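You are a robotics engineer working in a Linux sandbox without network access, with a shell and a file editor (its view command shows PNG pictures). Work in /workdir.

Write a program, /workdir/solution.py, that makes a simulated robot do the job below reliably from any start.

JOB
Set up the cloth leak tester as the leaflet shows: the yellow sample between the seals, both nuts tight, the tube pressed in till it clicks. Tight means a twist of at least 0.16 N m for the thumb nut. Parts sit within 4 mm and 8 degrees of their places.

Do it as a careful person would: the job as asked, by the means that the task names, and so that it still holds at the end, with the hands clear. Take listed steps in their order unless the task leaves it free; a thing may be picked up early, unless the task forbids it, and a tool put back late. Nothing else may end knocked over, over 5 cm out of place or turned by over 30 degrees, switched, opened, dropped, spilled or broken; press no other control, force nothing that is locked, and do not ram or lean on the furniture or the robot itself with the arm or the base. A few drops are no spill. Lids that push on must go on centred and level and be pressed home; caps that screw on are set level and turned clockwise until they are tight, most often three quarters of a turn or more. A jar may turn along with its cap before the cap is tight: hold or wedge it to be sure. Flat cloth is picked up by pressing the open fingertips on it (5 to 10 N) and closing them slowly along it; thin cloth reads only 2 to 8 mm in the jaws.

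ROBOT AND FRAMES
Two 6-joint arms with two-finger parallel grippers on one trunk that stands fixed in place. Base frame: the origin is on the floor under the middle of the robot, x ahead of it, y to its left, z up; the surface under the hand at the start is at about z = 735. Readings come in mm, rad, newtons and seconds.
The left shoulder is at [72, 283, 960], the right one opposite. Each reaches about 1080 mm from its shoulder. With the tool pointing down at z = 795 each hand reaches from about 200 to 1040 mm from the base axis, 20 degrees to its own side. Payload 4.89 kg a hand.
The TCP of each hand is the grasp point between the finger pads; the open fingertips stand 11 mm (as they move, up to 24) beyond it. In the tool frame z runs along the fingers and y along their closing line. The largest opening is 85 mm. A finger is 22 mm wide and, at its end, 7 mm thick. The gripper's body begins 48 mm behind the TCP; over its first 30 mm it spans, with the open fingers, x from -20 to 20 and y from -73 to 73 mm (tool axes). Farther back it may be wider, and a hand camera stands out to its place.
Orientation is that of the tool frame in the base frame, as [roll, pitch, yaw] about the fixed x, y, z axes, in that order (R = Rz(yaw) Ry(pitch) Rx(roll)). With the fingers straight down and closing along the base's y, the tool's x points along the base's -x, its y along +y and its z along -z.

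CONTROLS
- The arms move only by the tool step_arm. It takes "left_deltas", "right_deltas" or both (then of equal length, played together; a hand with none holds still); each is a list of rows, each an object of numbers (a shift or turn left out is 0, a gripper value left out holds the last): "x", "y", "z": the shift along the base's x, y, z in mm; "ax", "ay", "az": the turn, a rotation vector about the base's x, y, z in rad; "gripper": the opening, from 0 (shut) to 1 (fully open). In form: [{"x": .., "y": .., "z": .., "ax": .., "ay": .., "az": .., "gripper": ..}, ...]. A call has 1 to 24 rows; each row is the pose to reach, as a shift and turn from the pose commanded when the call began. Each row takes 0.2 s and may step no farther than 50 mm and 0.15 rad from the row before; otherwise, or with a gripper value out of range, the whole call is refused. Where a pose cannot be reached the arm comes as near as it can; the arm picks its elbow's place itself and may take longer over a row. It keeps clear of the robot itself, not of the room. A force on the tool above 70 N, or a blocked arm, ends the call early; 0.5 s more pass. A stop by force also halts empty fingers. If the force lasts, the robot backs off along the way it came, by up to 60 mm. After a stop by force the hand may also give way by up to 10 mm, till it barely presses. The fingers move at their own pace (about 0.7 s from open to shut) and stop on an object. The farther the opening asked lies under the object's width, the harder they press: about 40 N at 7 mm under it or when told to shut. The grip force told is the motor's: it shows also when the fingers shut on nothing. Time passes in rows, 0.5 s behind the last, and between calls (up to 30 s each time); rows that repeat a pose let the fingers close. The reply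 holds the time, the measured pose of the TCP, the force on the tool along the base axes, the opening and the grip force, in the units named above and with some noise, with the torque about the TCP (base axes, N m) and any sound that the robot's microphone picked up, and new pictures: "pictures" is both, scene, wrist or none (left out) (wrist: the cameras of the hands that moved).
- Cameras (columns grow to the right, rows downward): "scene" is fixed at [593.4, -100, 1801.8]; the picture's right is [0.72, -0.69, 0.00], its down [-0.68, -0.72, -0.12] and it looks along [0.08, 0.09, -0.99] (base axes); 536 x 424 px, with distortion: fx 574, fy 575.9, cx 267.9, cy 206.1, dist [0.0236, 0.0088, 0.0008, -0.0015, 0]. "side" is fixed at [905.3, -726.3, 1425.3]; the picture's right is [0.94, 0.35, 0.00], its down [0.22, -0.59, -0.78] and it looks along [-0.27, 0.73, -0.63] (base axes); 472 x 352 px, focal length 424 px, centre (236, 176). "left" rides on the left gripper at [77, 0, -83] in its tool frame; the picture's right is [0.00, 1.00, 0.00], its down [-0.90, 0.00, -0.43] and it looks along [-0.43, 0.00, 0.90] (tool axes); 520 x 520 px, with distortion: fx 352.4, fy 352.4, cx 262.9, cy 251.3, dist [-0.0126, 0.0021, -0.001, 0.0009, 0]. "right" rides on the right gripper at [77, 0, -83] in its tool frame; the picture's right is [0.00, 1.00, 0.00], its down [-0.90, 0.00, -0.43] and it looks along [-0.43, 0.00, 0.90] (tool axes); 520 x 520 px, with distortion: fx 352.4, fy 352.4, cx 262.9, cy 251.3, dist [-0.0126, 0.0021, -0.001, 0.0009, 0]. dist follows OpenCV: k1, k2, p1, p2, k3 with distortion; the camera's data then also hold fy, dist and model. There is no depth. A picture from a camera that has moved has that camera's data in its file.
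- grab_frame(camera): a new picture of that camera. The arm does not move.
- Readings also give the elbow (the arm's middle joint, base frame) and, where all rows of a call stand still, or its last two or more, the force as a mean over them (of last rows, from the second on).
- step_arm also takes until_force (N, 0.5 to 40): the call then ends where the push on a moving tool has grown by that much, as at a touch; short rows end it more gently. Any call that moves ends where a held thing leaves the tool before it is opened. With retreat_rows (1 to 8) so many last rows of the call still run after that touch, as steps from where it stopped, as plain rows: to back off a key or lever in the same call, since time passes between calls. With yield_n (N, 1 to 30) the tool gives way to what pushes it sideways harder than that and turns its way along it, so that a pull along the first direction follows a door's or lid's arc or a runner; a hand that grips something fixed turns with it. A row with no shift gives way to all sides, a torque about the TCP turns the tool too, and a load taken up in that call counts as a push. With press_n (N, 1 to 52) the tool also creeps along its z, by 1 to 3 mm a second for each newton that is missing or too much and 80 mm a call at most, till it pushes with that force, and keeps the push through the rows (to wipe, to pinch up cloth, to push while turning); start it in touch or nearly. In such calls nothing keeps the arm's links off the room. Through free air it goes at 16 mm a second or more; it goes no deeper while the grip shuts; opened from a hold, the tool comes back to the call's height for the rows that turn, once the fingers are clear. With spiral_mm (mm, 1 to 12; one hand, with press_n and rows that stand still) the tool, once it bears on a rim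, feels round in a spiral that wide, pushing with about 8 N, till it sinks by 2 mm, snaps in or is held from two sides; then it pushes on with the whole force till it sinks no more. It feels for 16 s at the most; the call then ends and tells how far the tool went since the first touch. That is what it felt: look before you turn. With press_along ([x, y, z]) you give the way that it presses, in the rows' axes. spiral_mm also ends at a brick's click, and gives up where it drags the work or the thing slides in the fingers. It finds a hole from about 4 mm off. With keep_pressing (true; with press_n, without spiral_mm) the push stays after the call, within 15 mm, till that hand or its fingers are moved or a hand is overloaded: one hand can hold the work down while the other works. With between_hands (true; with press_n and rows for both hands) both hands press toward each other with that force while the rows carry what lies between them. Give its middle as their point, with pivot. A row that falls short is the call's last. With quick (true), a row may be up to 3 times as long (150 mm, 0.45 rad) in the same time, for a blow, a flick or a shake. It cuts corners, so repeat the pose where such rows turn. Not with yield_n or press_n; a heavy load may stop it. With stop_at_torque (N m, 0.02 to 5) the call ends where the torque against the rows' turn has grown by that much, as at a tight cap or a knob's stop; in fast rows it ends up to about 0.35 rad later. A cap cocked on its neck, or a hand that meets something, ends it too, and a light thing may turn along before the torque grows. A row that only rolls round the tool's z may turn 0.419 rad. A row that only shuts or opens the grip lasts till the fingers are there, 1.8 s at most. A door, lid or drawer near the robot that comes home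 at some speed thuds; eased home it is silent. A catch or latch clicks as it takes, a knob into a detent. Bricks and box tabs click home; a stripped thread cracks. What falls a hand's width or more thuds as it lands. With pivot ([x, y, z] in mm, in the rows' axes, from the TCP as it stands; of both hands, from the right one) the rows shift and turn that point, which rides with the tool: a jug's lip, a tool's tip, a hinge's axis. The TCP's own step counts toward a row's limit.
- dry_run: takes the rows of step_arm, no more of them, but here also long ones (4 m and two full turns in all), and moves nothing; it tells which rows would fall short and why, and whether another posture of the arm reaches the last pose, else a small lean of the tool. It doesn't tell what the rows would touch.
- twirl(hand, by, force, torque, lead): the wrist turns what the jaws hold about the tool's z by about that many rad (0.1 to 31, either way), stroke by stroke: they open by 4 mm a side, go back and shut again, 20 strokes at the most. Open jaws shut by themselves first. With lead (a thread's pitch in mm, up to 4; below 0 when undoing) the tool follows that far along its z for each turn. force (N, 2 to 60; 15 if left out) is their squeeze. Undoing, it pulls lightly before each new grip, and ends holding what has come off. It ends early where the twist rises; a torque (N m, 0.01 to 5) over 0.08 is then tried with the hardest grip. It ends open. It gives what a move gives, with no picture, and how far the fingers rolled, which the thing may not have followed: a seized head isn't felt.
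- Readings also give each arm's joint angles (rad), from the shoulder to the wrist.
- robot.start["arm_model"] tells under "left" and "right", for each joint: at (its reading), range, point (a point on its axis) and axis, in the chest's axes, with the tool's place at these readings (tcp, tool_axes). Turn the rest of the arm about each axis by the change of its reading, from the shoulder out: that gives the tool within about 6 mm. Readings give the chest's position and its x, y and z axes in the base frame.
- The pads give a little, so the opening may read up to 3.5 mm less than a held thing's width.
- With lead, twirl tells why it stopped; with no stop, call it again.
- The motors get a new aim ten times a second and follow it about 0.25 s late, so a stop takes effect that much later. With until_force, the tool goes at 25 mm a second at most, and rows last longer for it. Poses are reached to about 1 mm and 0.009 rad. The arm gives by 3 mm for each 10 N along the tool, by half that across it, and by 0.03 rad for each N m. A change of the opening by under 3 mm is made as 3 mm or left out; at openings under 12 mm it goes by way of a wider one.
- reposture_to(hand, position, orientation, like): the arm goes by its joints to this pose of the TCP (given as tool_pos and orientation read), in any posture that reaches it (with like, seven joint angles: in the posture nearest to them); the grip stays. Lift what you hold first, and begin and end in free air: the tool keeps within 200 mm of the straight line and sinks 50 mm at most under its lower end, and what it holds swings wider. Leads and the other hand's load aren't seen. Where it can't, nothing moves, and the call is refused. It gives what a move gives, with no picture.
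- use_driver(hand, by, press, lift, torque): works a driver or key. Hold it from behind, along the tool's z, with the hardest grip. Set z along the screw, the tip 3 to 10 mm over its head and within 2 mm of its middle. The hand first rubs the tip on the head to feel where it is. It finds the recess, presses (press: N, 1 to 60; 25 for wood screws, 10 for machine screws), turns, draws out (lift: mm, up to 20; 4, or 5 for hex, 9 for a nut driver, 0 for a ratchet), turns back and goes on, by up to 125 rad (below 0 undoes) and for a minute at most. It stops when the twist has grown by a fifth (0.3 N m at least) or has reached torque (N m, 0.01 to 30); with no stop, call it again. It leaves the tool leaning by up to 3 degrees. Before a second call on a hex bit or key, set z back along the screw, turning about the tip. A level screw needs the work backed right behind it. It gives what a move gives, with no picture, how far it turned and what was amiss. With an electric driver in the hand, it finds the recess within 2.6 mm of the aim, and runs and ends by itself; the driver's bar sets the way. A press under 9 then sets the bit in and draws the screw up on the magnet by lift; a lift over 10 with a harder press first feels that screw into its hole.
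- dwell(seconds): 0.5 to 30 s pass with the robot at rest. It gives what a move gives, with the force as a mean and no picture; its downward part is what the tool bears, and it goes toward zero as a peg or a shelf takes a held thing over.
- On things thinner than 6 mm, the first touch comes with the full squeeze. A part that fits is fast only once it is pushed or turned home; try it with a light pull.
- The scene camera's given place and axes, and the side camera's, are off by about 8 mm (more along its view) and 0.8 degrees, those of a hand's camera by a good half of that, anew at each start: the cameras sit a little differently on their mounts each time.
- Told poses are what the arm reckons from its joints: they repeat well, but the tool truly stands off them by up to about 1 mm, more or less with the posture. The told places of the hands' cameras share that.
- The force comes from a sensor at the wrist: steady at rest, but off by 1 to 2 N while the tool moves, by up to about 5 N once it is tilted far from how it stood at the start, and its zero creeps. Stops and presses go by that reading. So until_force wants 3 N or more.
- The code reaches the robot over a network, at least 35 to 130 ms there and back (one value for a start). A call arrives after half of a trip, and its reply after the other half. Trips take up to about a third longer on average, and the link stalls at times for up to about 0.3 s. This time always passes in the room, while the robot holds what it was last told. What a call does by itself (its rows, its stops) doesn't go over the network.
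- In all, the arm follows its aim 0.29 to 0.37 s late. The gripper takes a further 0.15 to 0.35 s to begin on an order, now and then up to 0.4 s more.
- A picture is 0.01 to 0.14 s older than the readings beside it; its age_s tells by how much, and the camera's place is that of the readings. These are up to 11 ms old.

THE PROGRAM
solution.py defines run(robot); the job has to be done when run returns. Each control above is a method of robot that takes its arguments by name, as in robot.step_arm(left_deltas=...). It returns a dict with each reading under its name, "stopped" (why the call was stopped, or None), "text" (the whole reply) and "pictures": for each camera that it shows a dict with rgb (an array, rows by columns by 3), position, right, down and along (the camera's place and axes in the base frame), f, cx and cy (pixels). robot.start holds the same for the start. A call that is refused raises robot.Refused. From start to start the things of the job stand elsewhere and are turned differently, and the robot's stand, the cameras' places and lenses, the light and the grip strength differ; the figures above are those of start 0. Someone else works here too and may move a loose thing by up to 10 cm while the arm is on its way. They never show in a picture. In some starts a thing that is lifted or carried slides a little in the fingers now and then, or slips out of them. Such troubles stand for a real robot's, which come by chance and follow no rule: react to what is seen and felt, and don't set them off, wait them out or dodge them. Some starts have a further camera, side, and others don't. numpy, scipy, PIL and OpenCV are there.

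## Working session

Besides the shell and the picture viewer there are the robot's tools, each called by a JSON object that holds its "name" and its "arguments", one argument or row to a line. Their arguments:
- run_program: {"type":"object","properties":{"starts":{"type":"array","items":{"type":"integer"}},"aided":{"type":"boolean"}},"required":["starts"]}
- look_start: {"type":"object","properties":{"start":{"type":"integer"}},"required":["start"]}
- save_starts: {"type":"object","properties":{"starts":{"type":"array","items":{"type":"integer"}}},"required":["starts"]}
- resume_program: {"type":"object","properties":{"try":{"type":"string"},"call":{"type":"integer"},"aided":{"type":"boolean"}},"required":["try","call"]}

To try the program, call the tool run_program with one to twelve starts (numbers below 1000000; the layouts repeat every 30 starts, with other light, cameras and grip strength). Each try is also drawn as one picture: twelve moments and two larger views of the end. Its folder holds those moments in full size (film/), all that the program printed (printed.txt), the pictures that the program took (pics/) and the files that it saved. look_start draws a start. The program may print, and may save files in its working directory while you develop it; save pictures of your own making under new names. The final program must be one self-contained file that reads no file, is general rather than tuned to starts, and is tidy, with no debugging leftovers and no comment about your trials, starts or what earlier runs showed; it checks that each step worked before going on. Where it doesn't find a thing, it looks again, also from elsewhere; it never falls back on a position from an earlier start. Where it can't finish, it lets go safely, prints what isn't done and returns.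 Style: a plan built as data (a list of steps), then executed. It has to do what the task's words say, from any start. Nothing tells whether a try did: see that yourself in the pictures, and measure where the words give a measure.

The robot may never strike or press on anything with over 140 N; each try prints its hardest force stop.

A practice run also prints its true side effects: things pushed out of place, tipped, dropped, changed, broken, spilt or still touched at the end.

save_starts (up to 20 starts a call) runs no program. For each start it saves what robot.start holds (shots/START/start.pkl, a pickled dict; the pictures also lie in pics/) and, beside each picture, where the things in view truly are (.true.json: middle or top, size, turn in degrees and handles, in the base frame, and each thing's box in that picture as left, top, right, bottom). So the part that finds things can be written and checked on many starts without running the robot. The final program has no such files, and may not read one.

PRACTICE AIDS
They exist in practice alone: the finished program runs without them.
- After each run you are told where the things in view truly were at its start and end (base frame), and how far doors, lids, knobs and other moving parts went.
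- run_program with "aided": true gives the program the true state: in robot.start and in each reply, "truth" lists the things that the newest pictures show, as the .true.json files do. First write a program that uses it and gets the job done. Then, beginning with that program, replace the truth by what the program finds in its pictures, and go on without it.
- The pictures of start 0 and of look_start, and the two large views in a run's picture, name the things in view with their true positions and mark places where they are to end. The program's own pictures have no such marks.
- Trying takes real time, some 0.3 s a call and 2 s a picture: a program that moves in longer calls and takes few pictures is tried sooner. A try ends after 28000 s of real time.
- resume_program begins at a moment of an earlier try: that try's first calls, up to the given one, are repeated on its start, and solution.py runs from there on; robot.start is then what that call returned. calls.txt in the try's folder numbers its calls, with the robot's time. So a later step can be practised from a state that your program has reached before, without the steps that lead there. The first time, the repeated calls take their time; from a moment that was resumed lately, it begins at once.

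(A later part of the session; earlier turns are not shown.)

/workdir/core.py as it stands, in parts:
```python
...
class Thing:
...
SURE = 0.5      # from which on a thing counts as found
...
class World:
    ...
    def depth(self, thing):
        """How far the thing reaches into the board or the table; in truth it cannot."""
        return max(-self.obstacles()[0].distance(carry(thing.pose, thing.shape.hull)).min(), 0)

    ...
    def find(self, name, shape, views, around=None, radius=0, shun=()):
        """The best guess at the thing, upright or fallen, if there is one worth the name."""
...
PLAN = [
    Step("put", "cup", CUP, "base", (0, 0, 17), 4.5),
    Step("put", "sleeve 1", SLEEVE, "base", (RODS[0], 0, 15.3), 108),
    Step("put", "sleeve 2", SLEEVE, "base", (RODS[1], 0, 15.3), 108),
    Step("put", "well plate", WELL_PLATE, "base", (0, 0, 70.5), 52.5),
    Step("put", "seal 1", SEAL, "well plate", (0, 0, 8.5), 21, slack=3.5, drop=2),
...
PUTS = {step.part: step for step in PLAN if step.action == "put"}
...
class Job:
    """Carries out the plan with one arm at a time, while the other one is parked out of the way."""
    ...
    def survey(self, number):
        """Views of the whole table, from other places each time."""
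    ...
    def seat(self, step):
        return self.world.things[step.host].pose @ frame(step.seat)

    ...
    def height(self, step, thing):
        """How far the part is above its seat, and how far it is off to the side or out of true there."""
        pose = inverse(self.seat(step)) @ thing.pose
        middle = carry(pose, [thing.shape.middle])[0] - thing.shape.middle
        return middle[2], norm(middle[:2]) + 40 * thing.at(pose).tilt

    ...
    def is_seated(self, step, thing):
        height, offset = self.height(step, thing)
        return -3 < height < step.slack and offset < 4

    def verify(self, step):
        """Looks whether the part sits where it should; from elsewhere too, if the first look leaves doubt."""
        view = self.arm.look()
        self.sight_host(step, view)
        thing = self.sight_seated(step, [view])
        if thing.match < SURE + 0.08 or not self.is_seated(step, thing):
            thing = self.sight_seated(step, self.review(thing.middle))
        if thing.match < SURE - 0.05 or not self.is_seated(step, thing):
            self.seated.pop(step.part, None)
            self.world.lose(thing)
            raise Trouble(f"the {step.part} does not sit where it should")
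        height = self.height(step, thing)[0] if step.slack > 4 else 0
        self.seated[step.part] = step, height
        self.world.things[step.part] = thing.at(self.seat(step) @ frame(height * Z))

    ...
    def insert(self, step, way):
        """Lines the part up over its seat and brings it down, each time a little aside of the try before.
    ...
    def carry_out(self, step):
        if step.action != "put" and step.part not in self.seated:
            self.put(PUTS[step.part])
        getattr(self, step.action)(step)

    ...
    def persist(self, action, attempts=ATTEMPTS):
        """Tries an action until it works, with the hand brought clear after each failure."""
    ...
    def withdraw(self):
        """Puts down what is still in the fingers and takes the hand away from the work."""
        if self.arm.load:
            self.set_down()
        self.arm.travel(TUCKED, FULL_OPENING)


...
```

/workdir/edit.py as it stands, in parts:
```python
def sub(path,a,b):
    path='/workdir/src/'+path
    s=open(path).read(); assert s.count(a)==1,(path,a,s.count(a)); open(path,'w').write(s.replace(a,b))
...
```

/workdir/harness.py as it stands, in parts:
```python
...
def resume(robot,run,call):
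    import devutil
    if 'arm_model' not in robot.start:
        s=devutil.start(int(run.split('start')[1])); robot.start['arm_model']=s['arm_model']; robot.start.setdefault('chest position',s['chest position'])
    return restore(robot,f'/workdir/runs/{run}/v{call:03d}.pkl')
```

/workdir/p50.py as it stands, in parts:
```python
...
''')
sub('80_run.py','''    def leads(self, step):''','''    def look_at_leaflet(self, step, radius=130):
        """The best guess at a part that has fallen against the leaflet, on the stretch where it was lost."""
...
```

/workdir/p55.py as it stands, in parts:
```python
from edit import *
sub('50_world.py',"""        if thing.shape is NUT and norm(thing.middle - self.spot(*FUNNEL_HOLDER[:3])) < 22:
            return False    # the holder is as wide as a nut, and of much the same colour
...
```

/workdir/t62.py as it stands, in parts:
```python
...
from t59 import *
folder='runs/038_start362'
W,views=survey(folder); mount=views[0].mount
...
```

```bash
cd /workdir && export OMP_NUM_THREADS=1 && cat > p56.py <<'EOF'
from edit import *
sub('80_run.py',"""        if thing.match < SURE + 0.08 or not self.is_seated(step, thing):
""","""        is_dragged = step.host == "base" and self.height(step, thing)[1] > 2    # the tester may have gone along
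        if thing.match < SURE + 0.08 or not self.is_seated(step, thing) or is_dragged:
""")
sub('50_world.py',"; in truth it cannot.",", which a real one cannot.")
EOF
python3 p56.py && python3 build.py && awk 'length>120' core.py | wc -l && cat > mk362.py <<'EOF'
import sys,pickle; sys.argv=['x','core']
from t59 import *
folder='runs/038_start362'
W,views=survey(folder); mount=views[0].mount
for step in sorted(PUTS.values(),key=lambda s:-s.shape.half.prod()): W.things[step.part]=W.find(step.part,step.shape,views)
job=Job.__new__(Job); job.world=W
for s in PLAN[:4]: W.things[s.part]=Thing(s.part,s.shape,job.seat(s))
pickle.dump(dict(board=W.board,mount=mount,things={n:t.pose for n,t in W.things.items()},load=None,seated={s.part:(i,0) for i,s in enumerate(PLAN[:3])}),open(folder+'/v000.pkl','wb'))
for f in sorted(glob.glob(folder+'/pics/1[2-4]*.json')): print(f[-14:-11],end=' ')
EOF
python3 mk362.py; echo; sed -n 96,126p runs/038_start362/calls.txt | awk '{printf "%s:%s(%.1f) ",$1,$2,$2-p; p=$2}'; cat > solution.py <<'EOF'
import sys; sys.path.insert(0,'/workdir')
import core, harness
from core import *
def run(robot):
    job=harness.resume(robot,'038_start362',0)
    job.verify(PLAN[3])
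    for step in PLAN[4:6]: job.persist(lambda n: job.carry_out(step))
    job.withdraw()
EOF
```

```text
0
123 125 129 132 136 139 141 144 148 
96:264.7(264.7) 97:265.6(0.9) 98:267.7(2.1) 99:268.7(1.0) 100:270.6(1.9) 101:274.8(4.2) 102:275.7(0.9) 103:280.8(5.1) 104:281.9(1.1) 105:282.9(1.0) 106:302.3(19.4) 107:303.5(1.2) 108:304.4(0.9) 109:306.5(2.1) 110:309.2(2.7) 111:310.1(0.9) 112:313.7(3.6) 113:314.6(0.9) 114:320.4(5.8) 115:321.3(0.9) 116:323.0(1.7) 117:326.9(3.9) 118:328.4(1.5) 119:329.3(0.9) 120:333.0(3.7) 121:336.9(3.9) 122:337.8(0.9) 123:340.3(2.5) 124:341.2(0.9) 125:343.0(1.8) 126:346.3(3.3) 
```

```bash
cd /workdir && awk '{d=$2-p; p=$2; if (d>0.75 && d<1.15) {n++; if (n>26 && n<48) printf "look%d=call%s ",n,$1}}' runs/038_start362/calls.txt; echo; sed -n 76,130p runs/038_start362/calls.txt | awk '{printf "%s(%.1f) ",$1,$2-p; p=$2}'
```

```text
look27=call70 look28=call72 look29=call75 look30=call78 look31=call80 look32=call87 look33=call89 look34=call91 look35=call94 look36=call97 look37=call99 look38=call102 look39=call104 look40=call105 look41=call108 look42=call111 look43=call113 look44=call115 look45=call119 look46=call122 look47=call124 
76(214.1) 77(3.9) 78(0.9) 79(1.8) 80(1.0) 81(1.6) 82(4.2) 83(3.9) 84(3.3) 85(1.7) 86(3.7) 87(0.9) 88(3.4) 89(0.9) 90(5.8) 91(1.0) 92(2.1) 93(1.5) 94(0.9) 95(3.8) 96(4.3) 97(0.9) 98(2.1) 99(1.0) 100(1.9) 101(4.2) 102(0.9) 103(5.1) 104(1.1) 105(1.0) 106(19.4) 107(1.2) 108(0.9) 109(2.1) 110(2.7) 111(0.9) 112(3.6) 113(0.9) 114(5.8) 115(0.9) 116(1.7) 117(3.9) 118(1.5) 119(0.9) 120(3.7) 121(3.9) 122(0.9) 123(2.5) 124(0.9) 125(1.8) 126(3.3) 127(2.1) 128(0.9) 129(19.0) 130(1.3) 
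```

{"name": "resume_program", "arguments": {
  "try": "038_start362",
  "call": 110
}}

```text
start 362: the program ran to its end; ended at 440 s after 48 calls; force stops 0; side effects: none; picture: runs/039_start362/film.png
truly, at the start (base frame, mm): drip cup middle [640.0, -125.0, 769.0], turned -139.0 degrees; leg sleeve middle [751.0, -144.0, 773.0], turned 113.0 degrees; leg sleeve middle [551.0, -62.0, 773.0], turned -165.0 degrees; well plate middle [647.0, 53.0, 769.0], turned -45.0 degrees; seal ring middle [771.0, 78.0, 757.0], turned -45.0 degrees; seal ring middle [711.0, 138.0, 757.0], turned -45.0 degrees; cloth sample hoop middle [651.0, 198.0, 758.0], turned -45.0 degrees; clamp plate middle [972.0, -272.0, 766.0], turned -45.0 degrees; funnel middle [915.0, -25.0, 776.0], turned -138.0 degrees; thumb nut middle [852.0, -308.0, 753.0], turned -45.0 degrees; thumb nut middle [902.0, -357.0, 753.0], turned -45.0 degrees; sight tube middle [1008.0, -152.0, 821.0], turned -45.0 degrees
truly, at the end (base frame, mm): drip cup middle [822.0, -98.0, 785.0], turned -151.0 degrees; leg sleeve middle [781.0, -56.0, 789.0], turned 96.0 degrees; leg sleeve middle [862.0, -139.0, 789.0], turned 151.0 degrees; well plate middle [821.0, -98.0, 832.0], turned -46.0 degrees; seal ring middle [771.0, 78.0, 757.0], turned -45.0 degrees; seal ring middle [822.0, -98.0, 828.0], turned -74.0 degrees; cloth sample hoop middle [822.0, -99.0, 835.0], turned -120.0 degrees; clamp plate middle [972.0, -272.0, 766.0], turned -45.0 degrees; funnel middle [915.0, -25.0, 776.0], turned -138.0 degrees; thumb nut middle [852.0, -308.0, 753.0], turned -45.0 degrees; thumb nut middle [902.0, -357.0, 753.0], turned -45.0 degrees; sight tube middle [1008.0, -152.0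, 821.0], turned -45.0 degrees
truly, parts that move: door turns from 0 (shut) to 100 (open) degrees: 0 at the start, 0 to 0 on the way, 0 at the end
```

```bash
cd /workdir && cp core.py core_v10.py && cp core.py solution.py && diff core_v9.py solution.py; grep -E "=====|!!!|seated|-- |lowered|spiral|sight_host\] base" runs/039_start362/log.txt | cut -c1-150
```

```text
821c821
<         """How far the thing reaches into the board or the table; in truth it cannot."""
---
>         """How far the thing reaches into the board or the table, which a real one cannot."""
1606c1606,1607
<         if thing.match < SURE + 0.08 or not self.is_seated(step, thing):
---
>         is_dragged = step.host == "base" and self.height(step, thing)[1] > 2    # the tester may have gone along
>         if thing.match < SURE + 0.08 or not self.is_seated(step, thing) or is_dragged:
   fit[sight_host] base 0.23 tool d [-0.33  0.   -0.05] deg [ 0.  -0.  -0.1]
   seated well plate 0.65 [0.2 2.7]
  -- review
   seated well plate 0.76 [0.9 0.2]
===== carry_out put seal 1
   fit[sight_host] base 0.59 tool d [-0.23 -0.12  0.07] deg [-0.  -0.   0.1]
   fit[sight_host] base 0.59 tool d [-0.06  0.16 -0.01] deg [-0.  0.  0.]
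   lowered to [ 0.03  0.07 85.76]
25 t385 w398 3r {'press_n': 9, 'spiral_mm': 2, 'press_along': [0, 0, -1]}  d [0. 0. 0.] err [-0.2  3.5 -4.6] z 848.5 F [-2.1  0.9  8. ] w 25.2 19.8  t
   lowered to [-4.21  2.35 83.8 ]
   fit[sight_host] base 0.63 tool d [-0.11  0.06 -0.01] deg [-0.   0.   0.1]
   seated seal 1 0.81 [-0.4  1.2]
===== carry_out put hoop
   fit[sight_host] base 0.72 tool d [-0.02  0.05  0.  ] deg [ 0.  -0.   0.1]
   fit[sight_host] base 0.67 tool d [-0.12 -0.01 -0.06] deg [-0.  -0.   0.1]
   lowered to [-0.44  0.19 85.45]
   fit[sight_host] base 0.72 tool d [-0.03 -0.03  0.16] deg [-0. -0.  0.]
   seated hoop 0.78 [0.4 0.2]
```

{"name": "run_program", "arguments": {
  "starts": [413,414,416,417,418,419,421,423,432,438,445,452]
}}

```text
start 413: the program ran to its end; ended at 1123 s after 289 calls; force stops 0; side effects: none; picture: runs/040_start413/film.png
truly, at the start (base frame, mm): drip cup middle [422.0, 50.0, 769.0], turned -111.0 degrees; leg sleeve middle [661.0, -248.0, 773.0], turned 117.0 degrees; leg sleeve middle [634.0, 217.0, 773.0], turned 20.0 degrees; well plate middle [612.0, 18.0, 769.0], turned -45.0 degrees; seal ring middle [735.0, 42.0, 757.0], turned -45.0 degrees; seal ring middle [675.0, 103.0, 757.0], turned -45.0 degrees; cloth sample hoop middle [615.0, 163.0, 758.0], turned -45.0 degrees; clamp plate middle [937.0, -308.0, 766.0], turned -45.0 degrees; funnel middle [1085.0, -317.0, 776.0], turned -14.0 degrees; thumb nut middle [817.0, -343.0, 753.0], turned -45.0 degrees; thumb nut middle [868.0, -408.0, 753.0], turned 163.0 degrees; sight tube middle [972.0, -187.0, 821.0], turned -45.0 degrees; tester base middle [788.0, -131.0, 807.0], turned -45.0 degrees; grey work board middle [774.0, -145.0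, 753.0], turned -45.0 degrees; tester leaflet middle [969.0, 49.0, 868.0], turned -45.0 degrees
truly, at the end (base frame, mm): drip cup middle [789.0, -131.0, 785.0], turned -141.0 degrees; leg sleeve middle [747.0, -90.0, 789.0], turned 162.0 degrees; leg sleeve middle [800.0, 74.0, 749.0], turned 45.0 degrees; well plate middle [612.0, 18.0, 769.0], turned -45.0 degrees; seal ring middle [735.0, 42.0, 757.0], turned -45.0 degrees; seal ring middle [675.0, 103.0, 757.0], turned -45.0 degrees; cloth sample hoop middle [615.0, 163.0, 758.0], turned -45.0 degrees; clamp plate middle [937.0, -308.0, 766.0], turned -45.0 degrees; funnel middle [1085.0, -317.0, 776.0], turned -14.0 degrees; thumb nut middle [817.0, -343.0, 753.0], turned -45.0 degrees; thumb nut middle [868.0, -408.0, 753.0], turned 163.0 degrees; sight tube middle [972.0, -187.0, 821.0], turned -45.0 degrees
Trouble: the sleeve 2 slipped out of the fingers
Trouble: the sleeve 2 is nowhere to be seen
Trouble: the sleeve 2 is nowhere to be seen
Trouble: the sleeve 2 is nowhere to be seen
Not done: put the sleeve 2, put the well plate, put the seal 1, put the hoop, put the seal 2, put the clamp plate, put the nut 1, tighten the nut 1, put the nut 2, tighten the nut 2, tighten the nut 1, put the tube, press the tube, put the funnel

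start 414: the program ran to its end; ended at 1066 s after 297 calls; force stops 0; side effects: none; picture: runs/040_start414/film.png
truly, at the start (base frame, mm): drip cup middle [561.0, -33.0, 769.0], turned -51.0 degrees; leg sleeve middle [392.0, 69.0, 773.0], turned 127.0 degrees; leg sleeve middle [443.0, 104.0, 773.0], turned -89.0 degrees; well plate middle [576.0, 53.0, 769.0], turned -45.0 degrees; seal ring middle [700.0, 78.0, 757.0], turned -45.0 degrees; seal ring middle [640.0, 138.0, 757.0], turned -45.0 degrees; cloth sample hoop middle [580.0, 198.0, 758.0], turned -45.0 degrees; clamp plate middle [902.0, -272.0, 766.0], turned -45.0 degrees; funnel middle [738.0, -255.0, 776.0], turned 107.0 degrees; thumb nut middle [781.0, -308.0, 753.0], turned -45.0 degrees; thumb nut middle [838.0, -336.0, 753.0], turned -125.0 degrees; sight tube middle [937.0, -152.0, 821.0], turned -45.0 degrees; grey work board middle [739.0, -110.0, 753.0], turned -45.0 degrees; tester base middle [753.0, -95.0, 807.0], turned -45.0 degrees; tester leaflet middle [933.0, 85.0, 868.0], turned -45.0 degrees
truly, at the end (base frame, mm): drip cup middle [753.0, -96.0, 785.0], turned -21.0 degrees; leg sleeve middle [793.0, -137.0, 789.0], turned 141.0 degrees; leg sleeve middle [712.0, -54.0, 789.0], turned -134.0 degrees; well plate middle [753.0, -96.0, 832.0], turned -45.0 degrees; seal ring middle [752.0, -97.0, 843.0], turned -74.0 degrees; seal ring middle [751.0, -97.0, 828.0], turned -76.0 degrees; cloth sample hoop middle [752.0, -97.0, 835.0], turned -121.0 degrees; clamp plate middle [753.0, -95.0, 858.0], turned -45.0 degrees; funnel middle [753.0, -96.0, 1013.0], turned 152.0 degrees; thumb nut middle [794.0, -137.0, 862.0], turned 170.0 degrees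; thumb nut middle [712.0, -54.0, 862.0], turned 81.0 degrees; sight tube middle [753.0, -95.0, 930.0], turned -61.0 degrees
truly, parts that move: door lever turns from 0 (shut) to 40 (open) degrees: -0 at the start, -0 to -0 on the way, -0 at the end
Trouble: the nut 1 is not between the fingers

start 416: the program ran to its end; ended at 1013 s after 287 calls; force stops 0; side effects: none; picture: runs/040_start416/film.png
truly, at the start (base frame, mm): drip cup middle [374.0, -316.0, 769.0], turned -107.0 degrees; leg sleeve middle [343.0, -245.0, 773.0], turned -122.0 degrees; leg sleeve middle [411.0, -384.0, 773.0], turned -3.0 degrees; well plate middle [495.0, -270.0, 769.0], turned -90.0 degrees; seal ring middle [600.0, -340.0, 757.0], turned -90.0 degrees; seal ring middle [600.0, -255.0, 757.0], turned -90.0 degrees; cloth sample hoop middle [600.0, -170.0, 758.0], turned -90.0 degrees; clamp plate middle [495.0, -730.0, 766.0], turned -90.0 degrees; funnel middle [409.0, -498.0, 776.0], turned -10.0 degrees; thumb nut middle [396.0, -681.0, 753.0], turned -72.0 degrees; thumb nut middle [385.0, -740.0, 753.0], turned -90.0 degrees; sight tube middle [605.0, -670.0, 821.0], turned -90.0 degrees; tester base middle [515.0, -500.0, 807.0], turned -90.0 degrees; grey work board middle [495.0, -500.0, 753.0], turned -90.0 degrees
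truly, at the end (base frame, mm): drip cup middle [515.0, -500.0, 785.0], turned -107.0 degrees; leg sleeve middle [516.0, -558.0, 789.0], turned -127.0 degrees; leg sleeve middle [515.0, -442.0, 789.0], turned -17.0 degrees; well plate middle [515.0, -500.0, 832.0], turned -89.0 degrees; seal ring middle [516.0, -501.0, 843.0], turned -120.0 degrees; seal ring middle [515.0, -501.0, 828.0], turned -120.0 degrees; cloth sample hoop middle [516.0, -501.0, 835.0], turned -164.0 degrees; clamp plate middle [515.0, -500.0, 858.0], turned -89.0 degrees; funnel middle [515.0, -501.0, 1013.0], turned 36.0 degrees; thumb nut middle [515.0, -442.0, 862.0], turned -175.0 degrees; thumb nut middle [516.0, -558.0, 862.0], turned 112.0 degrees; sight tube middle [515.0, -500.0, 930.0], turned -58.0 degrees

start 417: the program ran to its end; ended at 1376 s after 425 calls; force stops 0; side effects: none; picture: runs/040_start417/film.png
truly, at the start (base frame, mm): drip cup middle [471.0, -140.0, 769.0], turned 35.0 degrees; leg sleeve middle [438.0, -384.0, 773.0], turned -60.0 degrees; leg sleeve middle [375.0, -93.0, 773.0], turned -80.0 degrees; well plate middle [495.0, -270.0, 769.0], turned -90.0 degrees; seal ring middle [600.0, -340.0, 757.0], turned -90.0 degrees; seal ring middle [600.0, -255.0, 757.0], turned -90.0 degrees; cloth sample hoop middle [600.0, -170.0, 758.0], turned -90.0 degrees; clamp plate middle [495.0, -730.0, 766.0], turned -90.0 degrees; funnel middle [637.0, -817.0, 776.0], turned -46.0 degrees; thumb nut middle [385.0, -670.0, 753.0], turned -90.0 degrees; thumb nut middle [385.0, -740.0, 753.0], turned -90.0 degrees; sight tube middle [605.0, -670.0, 821.0], turned -90.0 degrees
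truly, at the end (base frame, mm): drip cup middle [515.0, -500.0, 785.0], turned -35.0 degrees; leg sleeve middle [515.0, -442.0, 789.0], turned -81.0 degrees; leg sleeve middle [515.0, -558.0, 789.0], turned -87.0 degrees; well plate middle [515.0, -500.0, 832.0], turned -90.0 degrees; seal ring middle [515.0, -501.0, 828.0], turned -45.0 degrees; seal ring middle [515.0, -501.0, 843.0], turned -120.0 degrees; cloth sample hoop middle [516.0, -500.0, 835.0], turned -165.0 degrees; clamp plate middle [515.0, -500.0, 858.0], turned -90.0 degrees; funnel middle [515.0, -500.0, 1013.0], turned -61.0 degrees; thumb nut middle [515.0, -442.0, 862.0], turned 153.0 degrees; thumb nut middle [515.0, -558.0, 862.0], turned 110.0 degrees; sight tube middle [515.0, -500.0, 930.0], turned -65.0 degrees
Trouble: the cup slipped out of the fingers
Trouble: the sleeve 2 slipped out of the fingers
Trouble: the well plate slipped out of the fingers
Trouble: the clamp plate slipped out of the fingers

start 418: the program ran to its end; ended at 998 s after 280 calls; force stops 0; side effects: none; picture: runs/040_start418/film.png
truly, at the start (base frame, mm): drip cup middle [528.0, 242.0, 769.0], turned 146.0 degrees; leg sleeve middle [442.0, 149.0, 773.0], turned -34.0 degrees; leg sleeve middle [490.0, 131.0, 773.0], turned 46.0 degrees; well plate middle [612.0, 88.0, 769.0], turned -45.0 degrees; seal ring middle [735.0, 113.0, 757.0], turned -45.0 degrees; seal ring middle [675.0, 173.0, 757.0], turned -45.0 degrees; cloth sample hoop middle [615.0, 233.0, 758.0], turned -45.0 degrees; clamp plate middle [937.0, -237.0, 766.0], turned -45.0 degrees; funnel middle [909.0, -23.0, 776.0], turned 47.0 degrees; thumb nut middle [797.0, -272.0, 753.0], turned -67.0 degrees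; thumb nut middle [866.0, -322.0, 753.0], turned -45.0 degrees; sight tube middle [972.0, -117.0, 821.0], turned -45.0 degrees; tester base middle [788.0, -60.0, 807.0], turned -45.0 degrees; grey work board middle [774.0, -74.0, 753.0], turned -45.0 degrees
truly, at the end (base frame, mm): drip cup middle [789.0, -60.0, 785.0], turned 145.0 degrees; leg sleeve middle [747.0, -19.0, 789.0], turned -63.0 degrees; leg sleeve middle [829.0, -101.0, 789.0], turned 16.0 degrees; well plate middle [789.0, -61.0, 832.0], turned -45.0 degrees; seal ring middle [789.0, -61.0, 843.0], turned -75.0 degrees; seal ring middle [789.0, -61.0, 828.0], turned -75.0 degrees; cloth sample hoop middle [789.0, -61.0, 835.0], turned -119.0 degrees; clamp plate middle [789.0, -60.0, 858.0], turned -45.0 degrees; funnel middle [788.0, -62.0, 1013.0], turned 62.0 degrees; thumb nut middle [747.0, -19.0, 862.0], turned 159.0 degrees; thumb nut middle [829.0, -101.0, 862.0], turned -159.0 degrees; sight tube middle [789.0, -60.0, 930.0], turned -60.0 degrees
truly, parts that move: door lever turns from 0 (shut) to 40 (open) degrees: -0 at the start, -0 to -0 on the way, -0 at the end

start 419: the program ran to its end; ended at 1087 s after 306 calls; force stops 0; side effects: none; picture: runs/040_start419/film.png
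truly, at the start (base frame, mm): drip cup middle [708.0, -223.0, 769.0], turned 165.0 degrees; leg sleeve middle [516.0, 82.0, 773.0], turned 61.0 degrees; leg sleeve middle [544.0, 56.0, 773.0], turned -129.0 degrees; well plate middle [647.0, -18.0, 769.0], turned -45.0 degrees; seal ring middle [771.0, 7.0, 757.0], turned -45.0 degrees; seal ring middle [711.0, 67.0, 757.0], turned -45.0 degrees; cloth sample hoop middle [651.0, 127.0, 758.0], turned -45.0 degrees; clamp plate middle [972.0, -343.0, 766.0], turned -45.0 degrees; funnel middle [1049.0, -293.0, 776.0], turned -93.0 degrees; thumb nut middle [843.0, -390.0, 753.0], turned -54.0 degrees; thumb nut middle [902.0, -428.0, 753.0], turned -45.0 degrees; sight tube middle [1008.0, -223.0, 821.0], turned -45.0 degrees
truly, at the end (base frame, mm): drip cup middle [824.0, -166.0, 785.0], turned -165.0 degrees; leg sleeve middle [783.0, -126.0, 789.0], turned 17.0 degrees; leg sleeve middle [864.0, -208.0, 789.0], turned -173.0 degrees; well plate middle [824.0, -167.0, 832.0], turned -45.0 degrees; seal ring middle [825.0, -167.0, 828.0], turned -75.0 degrees; seal ring middle [825.0, -168.0, 843.0], turned -75.0 degrees; cloth sample hoop middle [823.0, -167.0, 835.0], turned -120.0 degrees; clamp plate middle [823.0, -167.0, 858.0], turned -45.0 degrees; funnel middle [824.0, -168.0, 1013.0], turned -44.0 degrees; thumb nut middle [783.0, -125.0, 862.0], turned 170.0 degrees; thumb nut middle [865.0, -208.0, 862.0], turned 164.0 degrees; sight tube middle [823.0, -167.0, 930.0], turned -76.0 degrees
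truly, parts that move: door lever turns from 0 (shut) to 40 (open) degrees: -0 at the start, -0 to -0 on the way, -0 at the end; door turns from 0 (shut) to 100 (open) degrees: 0 at the start, 0 to 0 on the way, 0 at the end

start 421: the program ran to its end; ended at 1190 s after 350 calls; force stops 0; side effects: none; picture: runs/040_start421/film.png
truly, at the start (base frame, mm): drip cup middle [574.0, -559.0, 769.0], turned -138.0 degrees; leg sleeve middle [651.0, -210.0, 744.0], turned 95.0 degrees; leg sleeve middle [500.0, -346.0, 773.0], turned 26.0 degrees; well plate middle [445.0, -320.0, 769.0], turned -90.0 degrees; seal ring middle [550.0, -390.0, 757.0], turned -90.0 degrees; seal ring middle [550.0, -305.0, 757.0], turned -90.0 degrees; cloth sample hoop middle [550.0, -220.0, 758.0], turned -90.0 degrees; clamp plate middle [445.0, -780.0, 766.0], turned -90.0 degrees; funnel middle [533.0, -896.0, 776.0], turned 103.0 degrees; thumb nut middle [335.0, -720.0, 753.0], turned -90.0 degrees; thumb nut middle [320.0, -791.0, 753.0], turned 46.0 degrees; sight tube middle [555.0, -720.0, 821.0], turned -90.0 degrees; tester base middle [465.0, -550.0, 807.0], turned -90.0 degrees; grey work board middle [445.0, -550.0, 753.0], turned -90.0 degrees; tester leaflet middle [720.0, -550.0, 868.0], turned -90.0 degrees
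truly, at the end (base frame, mm): drip cup middle [465.0, -550.0, 785.0], turned -153.0 degrees; leg sleeve middle [464.0, -608.0, 789.0], turned -34.0 degrees; leg sleeve middle [465.0, -492.0, 789.0], turned -32.0 degrees; well plate middle [465.0, -551.0, 832.0], turned -90.0 degrees; seal ring middle [465.0, -550.0, 843.0], turned -114.0 degrees; seal ring middle [465.0, -550.0, 828.0], turned -51.0 degrees; cloth sample hoop middle [465.0, -550.0, 835.0], turned -165.0 degrees; clamp plate middle [464.0, -551.0, 858.0], turned -90.0 degrees; funnel middle [465.0, -551.0, 1013.0], turned 148.0 degrees; thumb nut middle [465.0, -608.0, 862.0], turned 138.0 degrees; thumb nut middle [465.0, -492.0, 862.0], turned -87.0 degrees; sight tube middle [464.0, -551.0, 930.0], turned -101.0 degrees
Trouble: the sleeve 1 slipped out of the fingers
Trouble: the seal 1 slipped out of the fingers

start 423: the program ran to its end; ended at 1070 s after 308 calls; force stops 0; side effects: none; picture: runs/040_start423/film.png
truly, at the start (base frame, mm): drip cup middle [712.0, -70.0, 769.0], turned -52.0 degrees; leg sleeve middle [581.0, 101.0, 773.0], turned -7.0 degrees; leg sleeve middle [518.0, 64.0, 773.0], turned -116.0 degrees; well plate middle [647.0, 124.0, 769.0], turned -45.0 degrees; seal ring middle [771.0, 148.0, 757.0], turned -45.0 degrees; seal ring middle [711.0, 209.0, 757.0], turned -45.0 degrees; cloth sample hoop middle [651.0, 269.0, 758.0], turned -45.0 degrees; clamp plate middle [972.0, -202.0, 766.0], turned -45.0 degrees; funnel middle [923.0, -352.0, 776.0], turned -52.0 degrees; thumb nut middle [834.0, -238.0, 753.0], turned 87.0 degrees; thumb nut middle [902.0, -286.0, 753.0], turned -45.0 degrees; sight tube middle [1008.0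, -81.0, 821.0], turned -45.0 degrees; grey work board middle [810.0, -39.0, 753.0], turned -45.0 degrees
truly, at the end (base frame, mm): drip cup middle [824.0, -25.0, 785.0], turned -21.0 degrees; leg sleeve middle [783.0, 17.0, 789.0], turned 8.0 degrees; leg sleeve middle [865.0, -66.0, 789.0], turned -128.0 degrees; well plate middle [824.0, -25.0, 832.0], turned -45.0 degrees; seal ring middle [825.0, -25.0, 843.0], turned -15.0 degrees; seal ring middle [825.0, -25.0, 828.0], turned -60.0 degrees; cloth sample hoop middle [824.0, -25.0, 835.0], turned -15.0 degrees; clamp plate middle [824.0, -25.0, 858.0], turned -45.0 degrees; funnel middle [825.0, -24.0, 1013.0], turned -46.0 degrees; thumb nut middle [783.0, 16.0, 862.0], turned -72.0 degrees; thumb nut middle [865.0, -66.0, 862.0], turned 154.0 degrees; sight tube middle [824.0, -25.0, 930.0], turned -60.0 degrees

start 432: the program ran to its end; ended at 1187 s after 355 calls; force stops 0; side effects: none; picture: runs/040_start432/film.png
truly, at the start (base frame, mm): drip cup middle [615.0, -176.0, 764.0], turned 155.0 degrees; leg sleeve middle [541.0, -40.0, 773.0], turned 110.0 degrees; leg sleeve middle [629.0, -93.0, 773.0], turned -48.0 degrees; well plate middle [682.0, 18.0, 769.0], turned -45.0 degrees; seal ring middle [806.0, 42.0, 757.0], turned -45.0 degrees; seal ring middle [746.0, 103.0, 757.0], turned -45.0 degrees; cloth sample hoop middle [686.0, 163.0, 758.0], turned -45.0 degrees; clamp plate middle [1008.0, -308.0, 766.0], turned -45.0 degrees; funnel middle [1119.0, -308.0, 776.0], turned -62.0 degrees; thumb nut middle [887.0, -343.0, 753.0], turned -45.0 degrees; thumb nut middle [937.0, -392.0, 753.0], turned -45.0 degrees; sight tube middle [1043.0, -187.0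, 821.0], turned -45.0 degrees
truly, at the end (base frame, mm): drip cup middle [860.0, -131.0, 785.0], turned -145.0 degrees; leg sleeve middle [900.0, -171.0, 789.0], turned 155.0 degrees; leg sleeve middle [818.0, -90.0, 789.0], turned -93.0 degrees; well plate middle [860.0, -131.0, 832.0], turned -45.0 degrees; seal ring middle [859.0, -131.0, 843.0], turned -78.0 degrees; seal ring middle [860.0, -131.0, 828.0], turned -75.0 degrees; cloth sample hoop middle [860.0, -132.0, 835.0], turned -120.0 degrees; clamp plate middle [859.0, -131.0, 858.0], turned -45.0 degrees; funnel middle [859.0, -132.0, 1013.0], turned -105.0 degrees; thumb nut middle [818.0, -90.0, 862.0], turned 141.0 degrees; thumb nut middle [900.0, -172.0, 862.0], turned 173.0 degrees; sight tube middle [859.0, -131.0, 930.0], turned -75.0 degrees
Trouble: the seal 2 does not sit where it should

start 438: the program ran to its end; ended at 1054 s after 303 calls; force stops 0; side effects: none; picture: runs/040_start438/film.png
truly, at the start (base frame, mm): drip cup middle [431.0, -21.0, 769.0], turned -143.0 degrees; leg sleeve middle [595.0, 243.0, 744.0], turned 55.0 degrees; leg sleeve middle [676.0, -174.0, 773.0], turned -86.0 degrees; well plate middle [647.0, -18.0, 769.0], turned -45.0 degrees; seal ring middle [771.0, 7.0, 757.0], turned -45.0 degrees; seal ring middle [711.0, 67.0, 757.0], turned -45.0 degrees; cloth sample hoop middle [651.0, 127.0, 758.0], turned -45.0 degrees; clamp plate middle [972.0, -343.0, 766.0], turned -45.0 degrees; funnel middle [1119.0, -330.0, 776.0], turned 127.0 degrees; thumb nut middle [837.0, -368.0, 753.0], turned -132.0 degrees; thumb nut middle [902.0, -428.0, 753.0], turned -45.0 degrees; sight tube middle [1008.0, -223.0, 821.0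], turned -45.0 degrees; grey work board middle [810.0, -180.0, 753.0], turned -45.0 degrees; tester base middle [824.0, -166.0, 807.0], turned -45.0 degrees
truly, at the end (base frame, mm): drip cup middle [824.0, -166.0, 785.0], turned -112.0 degrees; leg sleeve middle [865.0, -208.0, 789.0], turned -9.0 degrees; leg sleeve middle [783.0, -125.0, 789.0], turned -100.0 degrees; well plate middle [824.0, -166.0, 832.0], turned -45.0 degrees; seal ring middle [825.0, -167.0, 843.0], turned -75.0 degrees; seal ring middle [824.0, -165.0, 828.0], turned -75.0 degrees; cloth sample hoop middle [825.0, -167.0, 835.0], turned -150.0 degrees; clamp plate middle [824.0, -167.0, 858.0], turned -45.0 degrees; funnel middle [822.0, -167.0, 1013.0], turned 96.0 degrees; thumb nut middle [783.0, -125.0, 862.0], turned 85.0 degrees; thumb nut middle [865.0, -207.0, 862.0], turned 140.0 degrees; sight tube middle [823.0, -167.0, 930.0], turned -76.0 degrees
truly, parts that move: door turns from 0 (shut) to 100 (open) degrees: 0 at the start, 0 to 0 on the way, 0 at the end
Trouble: the funnel is not between the fingers

start 445: the program ran to its end; ended at 1214 s after 353 calls; force stops 0; side effects: none; picture: runs/040_start445/film.png
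truly, at the start (base frame, mm): drip cup middle [591.0, 78.0, 769.0], turned 101.0 degrees; leg sleeve middle [735.0, -62.0, 773.0], turned -117.0 degrees; leg sleeve middle [706.0, 3.0, 773.0], turned -148.0 degrees; well plate middle [612.0, 230.0, 769.0], turned -45.0 degrees; seal ring middle [735.0, 255.0, 757.0], turned -45.0 degrees; seal ring middle [675.0, 315.0, 757.0], turned -45.0 degrees; cloth sample hoop middle [615.0, 375.0, 758.0], turned -45.0 degrees; clamp plate middle [937.0, -95.0, 766.0], turned -45.0 degrees; funnel middle [1061.0, -73.0, 776.0], turned 30.0 degrees; thumb nut middle [793.0, -136.0, 753.0], turned -9.0 degrees; thumb nut middle [852.0, -185.0, 753.0], turned -72.0 degrees; sight tube middle [972.0, 25.0, 821.0], turned -45.0 degrees; grey work board middle [774.0, 67.0, 753.0], turned -45.0 degrees; tester base middle [788.0, 81.0, 807.0], turned -45.0 degrees
truly, at the end (base frame, mm): drip cup middle [788.0, 81.0, 785.0], turned 55.0 degrees; leg sleeve middle [829.0, 40.0, 789.0], turned -162.0 degrees; leg sleeve middle [746.0, 122.0, 789.0], turned -148.0 degrees; well plate middle [789.0, 81.0, 832.0], turned -45.0 degrees; seal ring middle [789.0, 81.0, 843.0], turned -74.0 degrees; seal ring middle [789.0, 81.0, 828.0], turned -26.0 degrees; cloth sample hoop middle [789.0, 81.0, 835.0], turned -108.0 degrees; clamp plate middle [788.0, 82.0, 858.0], turned -45.0 degrees; funnel middle [787.0, 81.0, 1013.0], turned 0.0 degrees; thumb nut middle [747.0, 122.0, 862.0], turned -174.0 degrees; thumb nut middle [829.0, 40.0, 862.0], turned 36.0 degrees; sight tube middle [788.0, 82.0, 930.0], turned -15.0 degrees
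Trouble: the hoop slipped out of the fingers

start 452: the program ran to its end; ended at 1146 s after 314 calls; force stops 0; side effects: none; picture: runs/040_start452/film.png
truly, at the start (base frame, mm): drip cup middle [640.0, -125.0, 769.0], turned -139.0 degrees; leg sleeve middle [751.0, -144.0, 773.0], turned 113.0 degrees; leg sleeve middle [551.0, -62.0, 773.0], turned -165.0 degrees; well plate middle [647.0, 53.0, 769.0], turned -45.0 degrees; seal ring middle [771.0, 78.0, 757.0], turned -45.0 degrees; seal ring middle [711.0, 138.0, 757.0], turned -45.0 degrees; cloth sample hoop middle [651.0, 198.0, 758.0], turned -45.0 degrees; clamp plate middle [972.0, -272.0, 766.0], turned -45.0 degrees; funnel middle [915.0, -25.0, 776.0], turned -138.0 degrees; thumb nut middle [852.0, -308.0, 753.0], turned -45.0 degrees; thumb nut middle [902.0, -357.0, 753.0], turned -45.0 degrees; sight tube middle [1008.0, -152.0, 821.0], turned -45.0 degrees
truly, at the end (base frame, mm): drip cup middle [825.0, -95.0, 785.0], turned -169.0 degrees; leg sleeve middle [783.0, -54.0, 789.0], turned 128.0 degrees; leg sleeve middle [865.0, -136.0, 789.0], turned -114.0 degrees; well plate middle [824.0, -95.0, 832.0], turned -46.0 degrees; seal ring middle [825.0, -94.0, 843.0], turned -75.0 degrees; seal ring middle [825.0, -94.0, 828.0], turned -75.0 degrees; cloth sample hoop middle [825.0, -95.0, 835.0], turned -120.0 degrees; clamp plate middle [824.0, -94.0, 858.0], turned -45.0 degrees; funnel middle [823.0, -94.0, 1013.0], turned -153.0 degrees; thumb nut middle [783.0, -54.0, 862.0], turned 172.0 degrees; thumb nut middle [865.0, -136.0, 862.0], turned 153.0 degrees; sight tube middle [824.0, -94.0, 930.0], turned 0.0 degrees
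truly, parts that move: door turns from 0 (shut) to 100 (open) degrees: 0 at the start, 0 to 0 on the way, 0 at the end
```

```bash
cd /workdir && ls && cmp solution.py core_v10.py && echo same && ls runs/040_start413 && cat runs/040_start413/printed.txt | head -60 && ls runs/040_start413/pics | tail -80
```

```text
__pycache__
build.py
core.py
core_v10.py
core_v4.py
core_v5.py
core_v6.py
core_v7.py
core_v8.py
core_v9.py
dev_solution.py
devutil.py
e1.py
e2.py
e3.py
e4.py
e5.py
e6.py
e7.py
e8.py
e9.py
edit.py
exp_carry.py
exp_seal.py
fake.py
harness.py
he4.npy
inject_solution.py
lg.sh
lib0.py
m1.py
m2.py
m3.py
m4.py
meas.py
mk362.py
mont.py
o1.txt
o2.txt
o3.txt
o4.txt
o5.txt
ov.py
overview.py
p30.py
p31.py
p32.py
p33.py
p34.py
p35.py
p36.py
p37.py
p38.py
p39.py
p40.py
p41.py
p42.py
p43.py
p44.py
p45.py
p46.py
p47.py
p48.py
p49.py
p50.py
p51.py
p52.py
p53.py
p54.py
p55.py
p56.py
pics
pics_util.py
plot.py
resume_solution.py
runs
sheet.py
shots
solution.py
solution_keep.py
src
src_v1
src_v2
src_v3
src_v4
src_v5
src_v7
start0
t1.py
t10.py
t11.py
t12.py
t13.py
t14.py
t15.py
t16.py
t17.py
t18.py
t19.py
t2.py
t20.py
t21.py
t22.py
t23.py
t24.py
t25.py
t26.py
t27.py
t28.py
t29.py
t3.py
t30.py
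t31.py
t32.py
t33.py
t34.py
t35.py
t36.py
t37.py
t38.py
t39.py
t4.py
t40.py
t41.py
t42.py
t43.py
t44.py
t45.py
t46.py
t47.py
t48.py
t49.py
t5.py
t50.py
t51.py
t52.py
t53.py
t54.py
t55.py
t56.py
t57.py
t58.py
t59.py
t6.py
t60.py
t61.py
t62.py
t63.py
t7.py
t8.py
t9.py
table.py
v
same
calls.txt
film
film.png
pics
printed.txt
solution.py
Trouble: the sleeve 2 slipped out of the fingers
Trouble: the sleeve 2 is nowhere to be seen
Trouble: the sleeve 2 is nowhere to be seen
Trouble: the sleeve 2 is nowhere to be seen
Not done: put the sleeve 2, put the well plate, put the seal 1, put the hoop, put the seal 2, put the clamp plate, put the nut 1, tighten the nut 1, put the nut 2, tighten the nut 2, tighten the nut 1, put the tube, press the tube, put the funnel
238_right.json
238_right.png
242_right.json
242_right.png
244_right.json
244_right.png
246_right.json
246_right.png
248_right.json
248_right.png
250_right.json
250_right.png
253_right.json
253_right.png
258_right.json
258_right.png
260_right.json
260_right.png
263_right.json
263_right.png
265_right.json
265_right.png
267_right.json
267_right.png
269_right.json
269_right.png
271_right.json
271_right.png
274_right.json
274_right.png
276_right.json
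276_right.png
278_right.json
278_right.png
280_right.json
280_right.png
282_right.json
282_right.png
284_right.json
284_right.png
286_right.json
286_right.png
288_right.json
288_right.png
291_right.json
291_right.png
293_right.json
293_right.png
295_right.json
295_right.png
299_right.json
299_right.png
301_right.json
301_right.png
303_right.json
303_right.png
305_right.json
305_right.png
308_right.json
308_right.png
310_right.json
310_right.png
312_right.json
312_right.png
315_right.json
315_right.png
317_right.json
317_right.png
321_right.json
321_right.png
323_right.json
323_right.png
325_right.json
325_right.png
327_right.json
327_right.png
329_right.json
329_right.png
332_right.json
332_right.png
```

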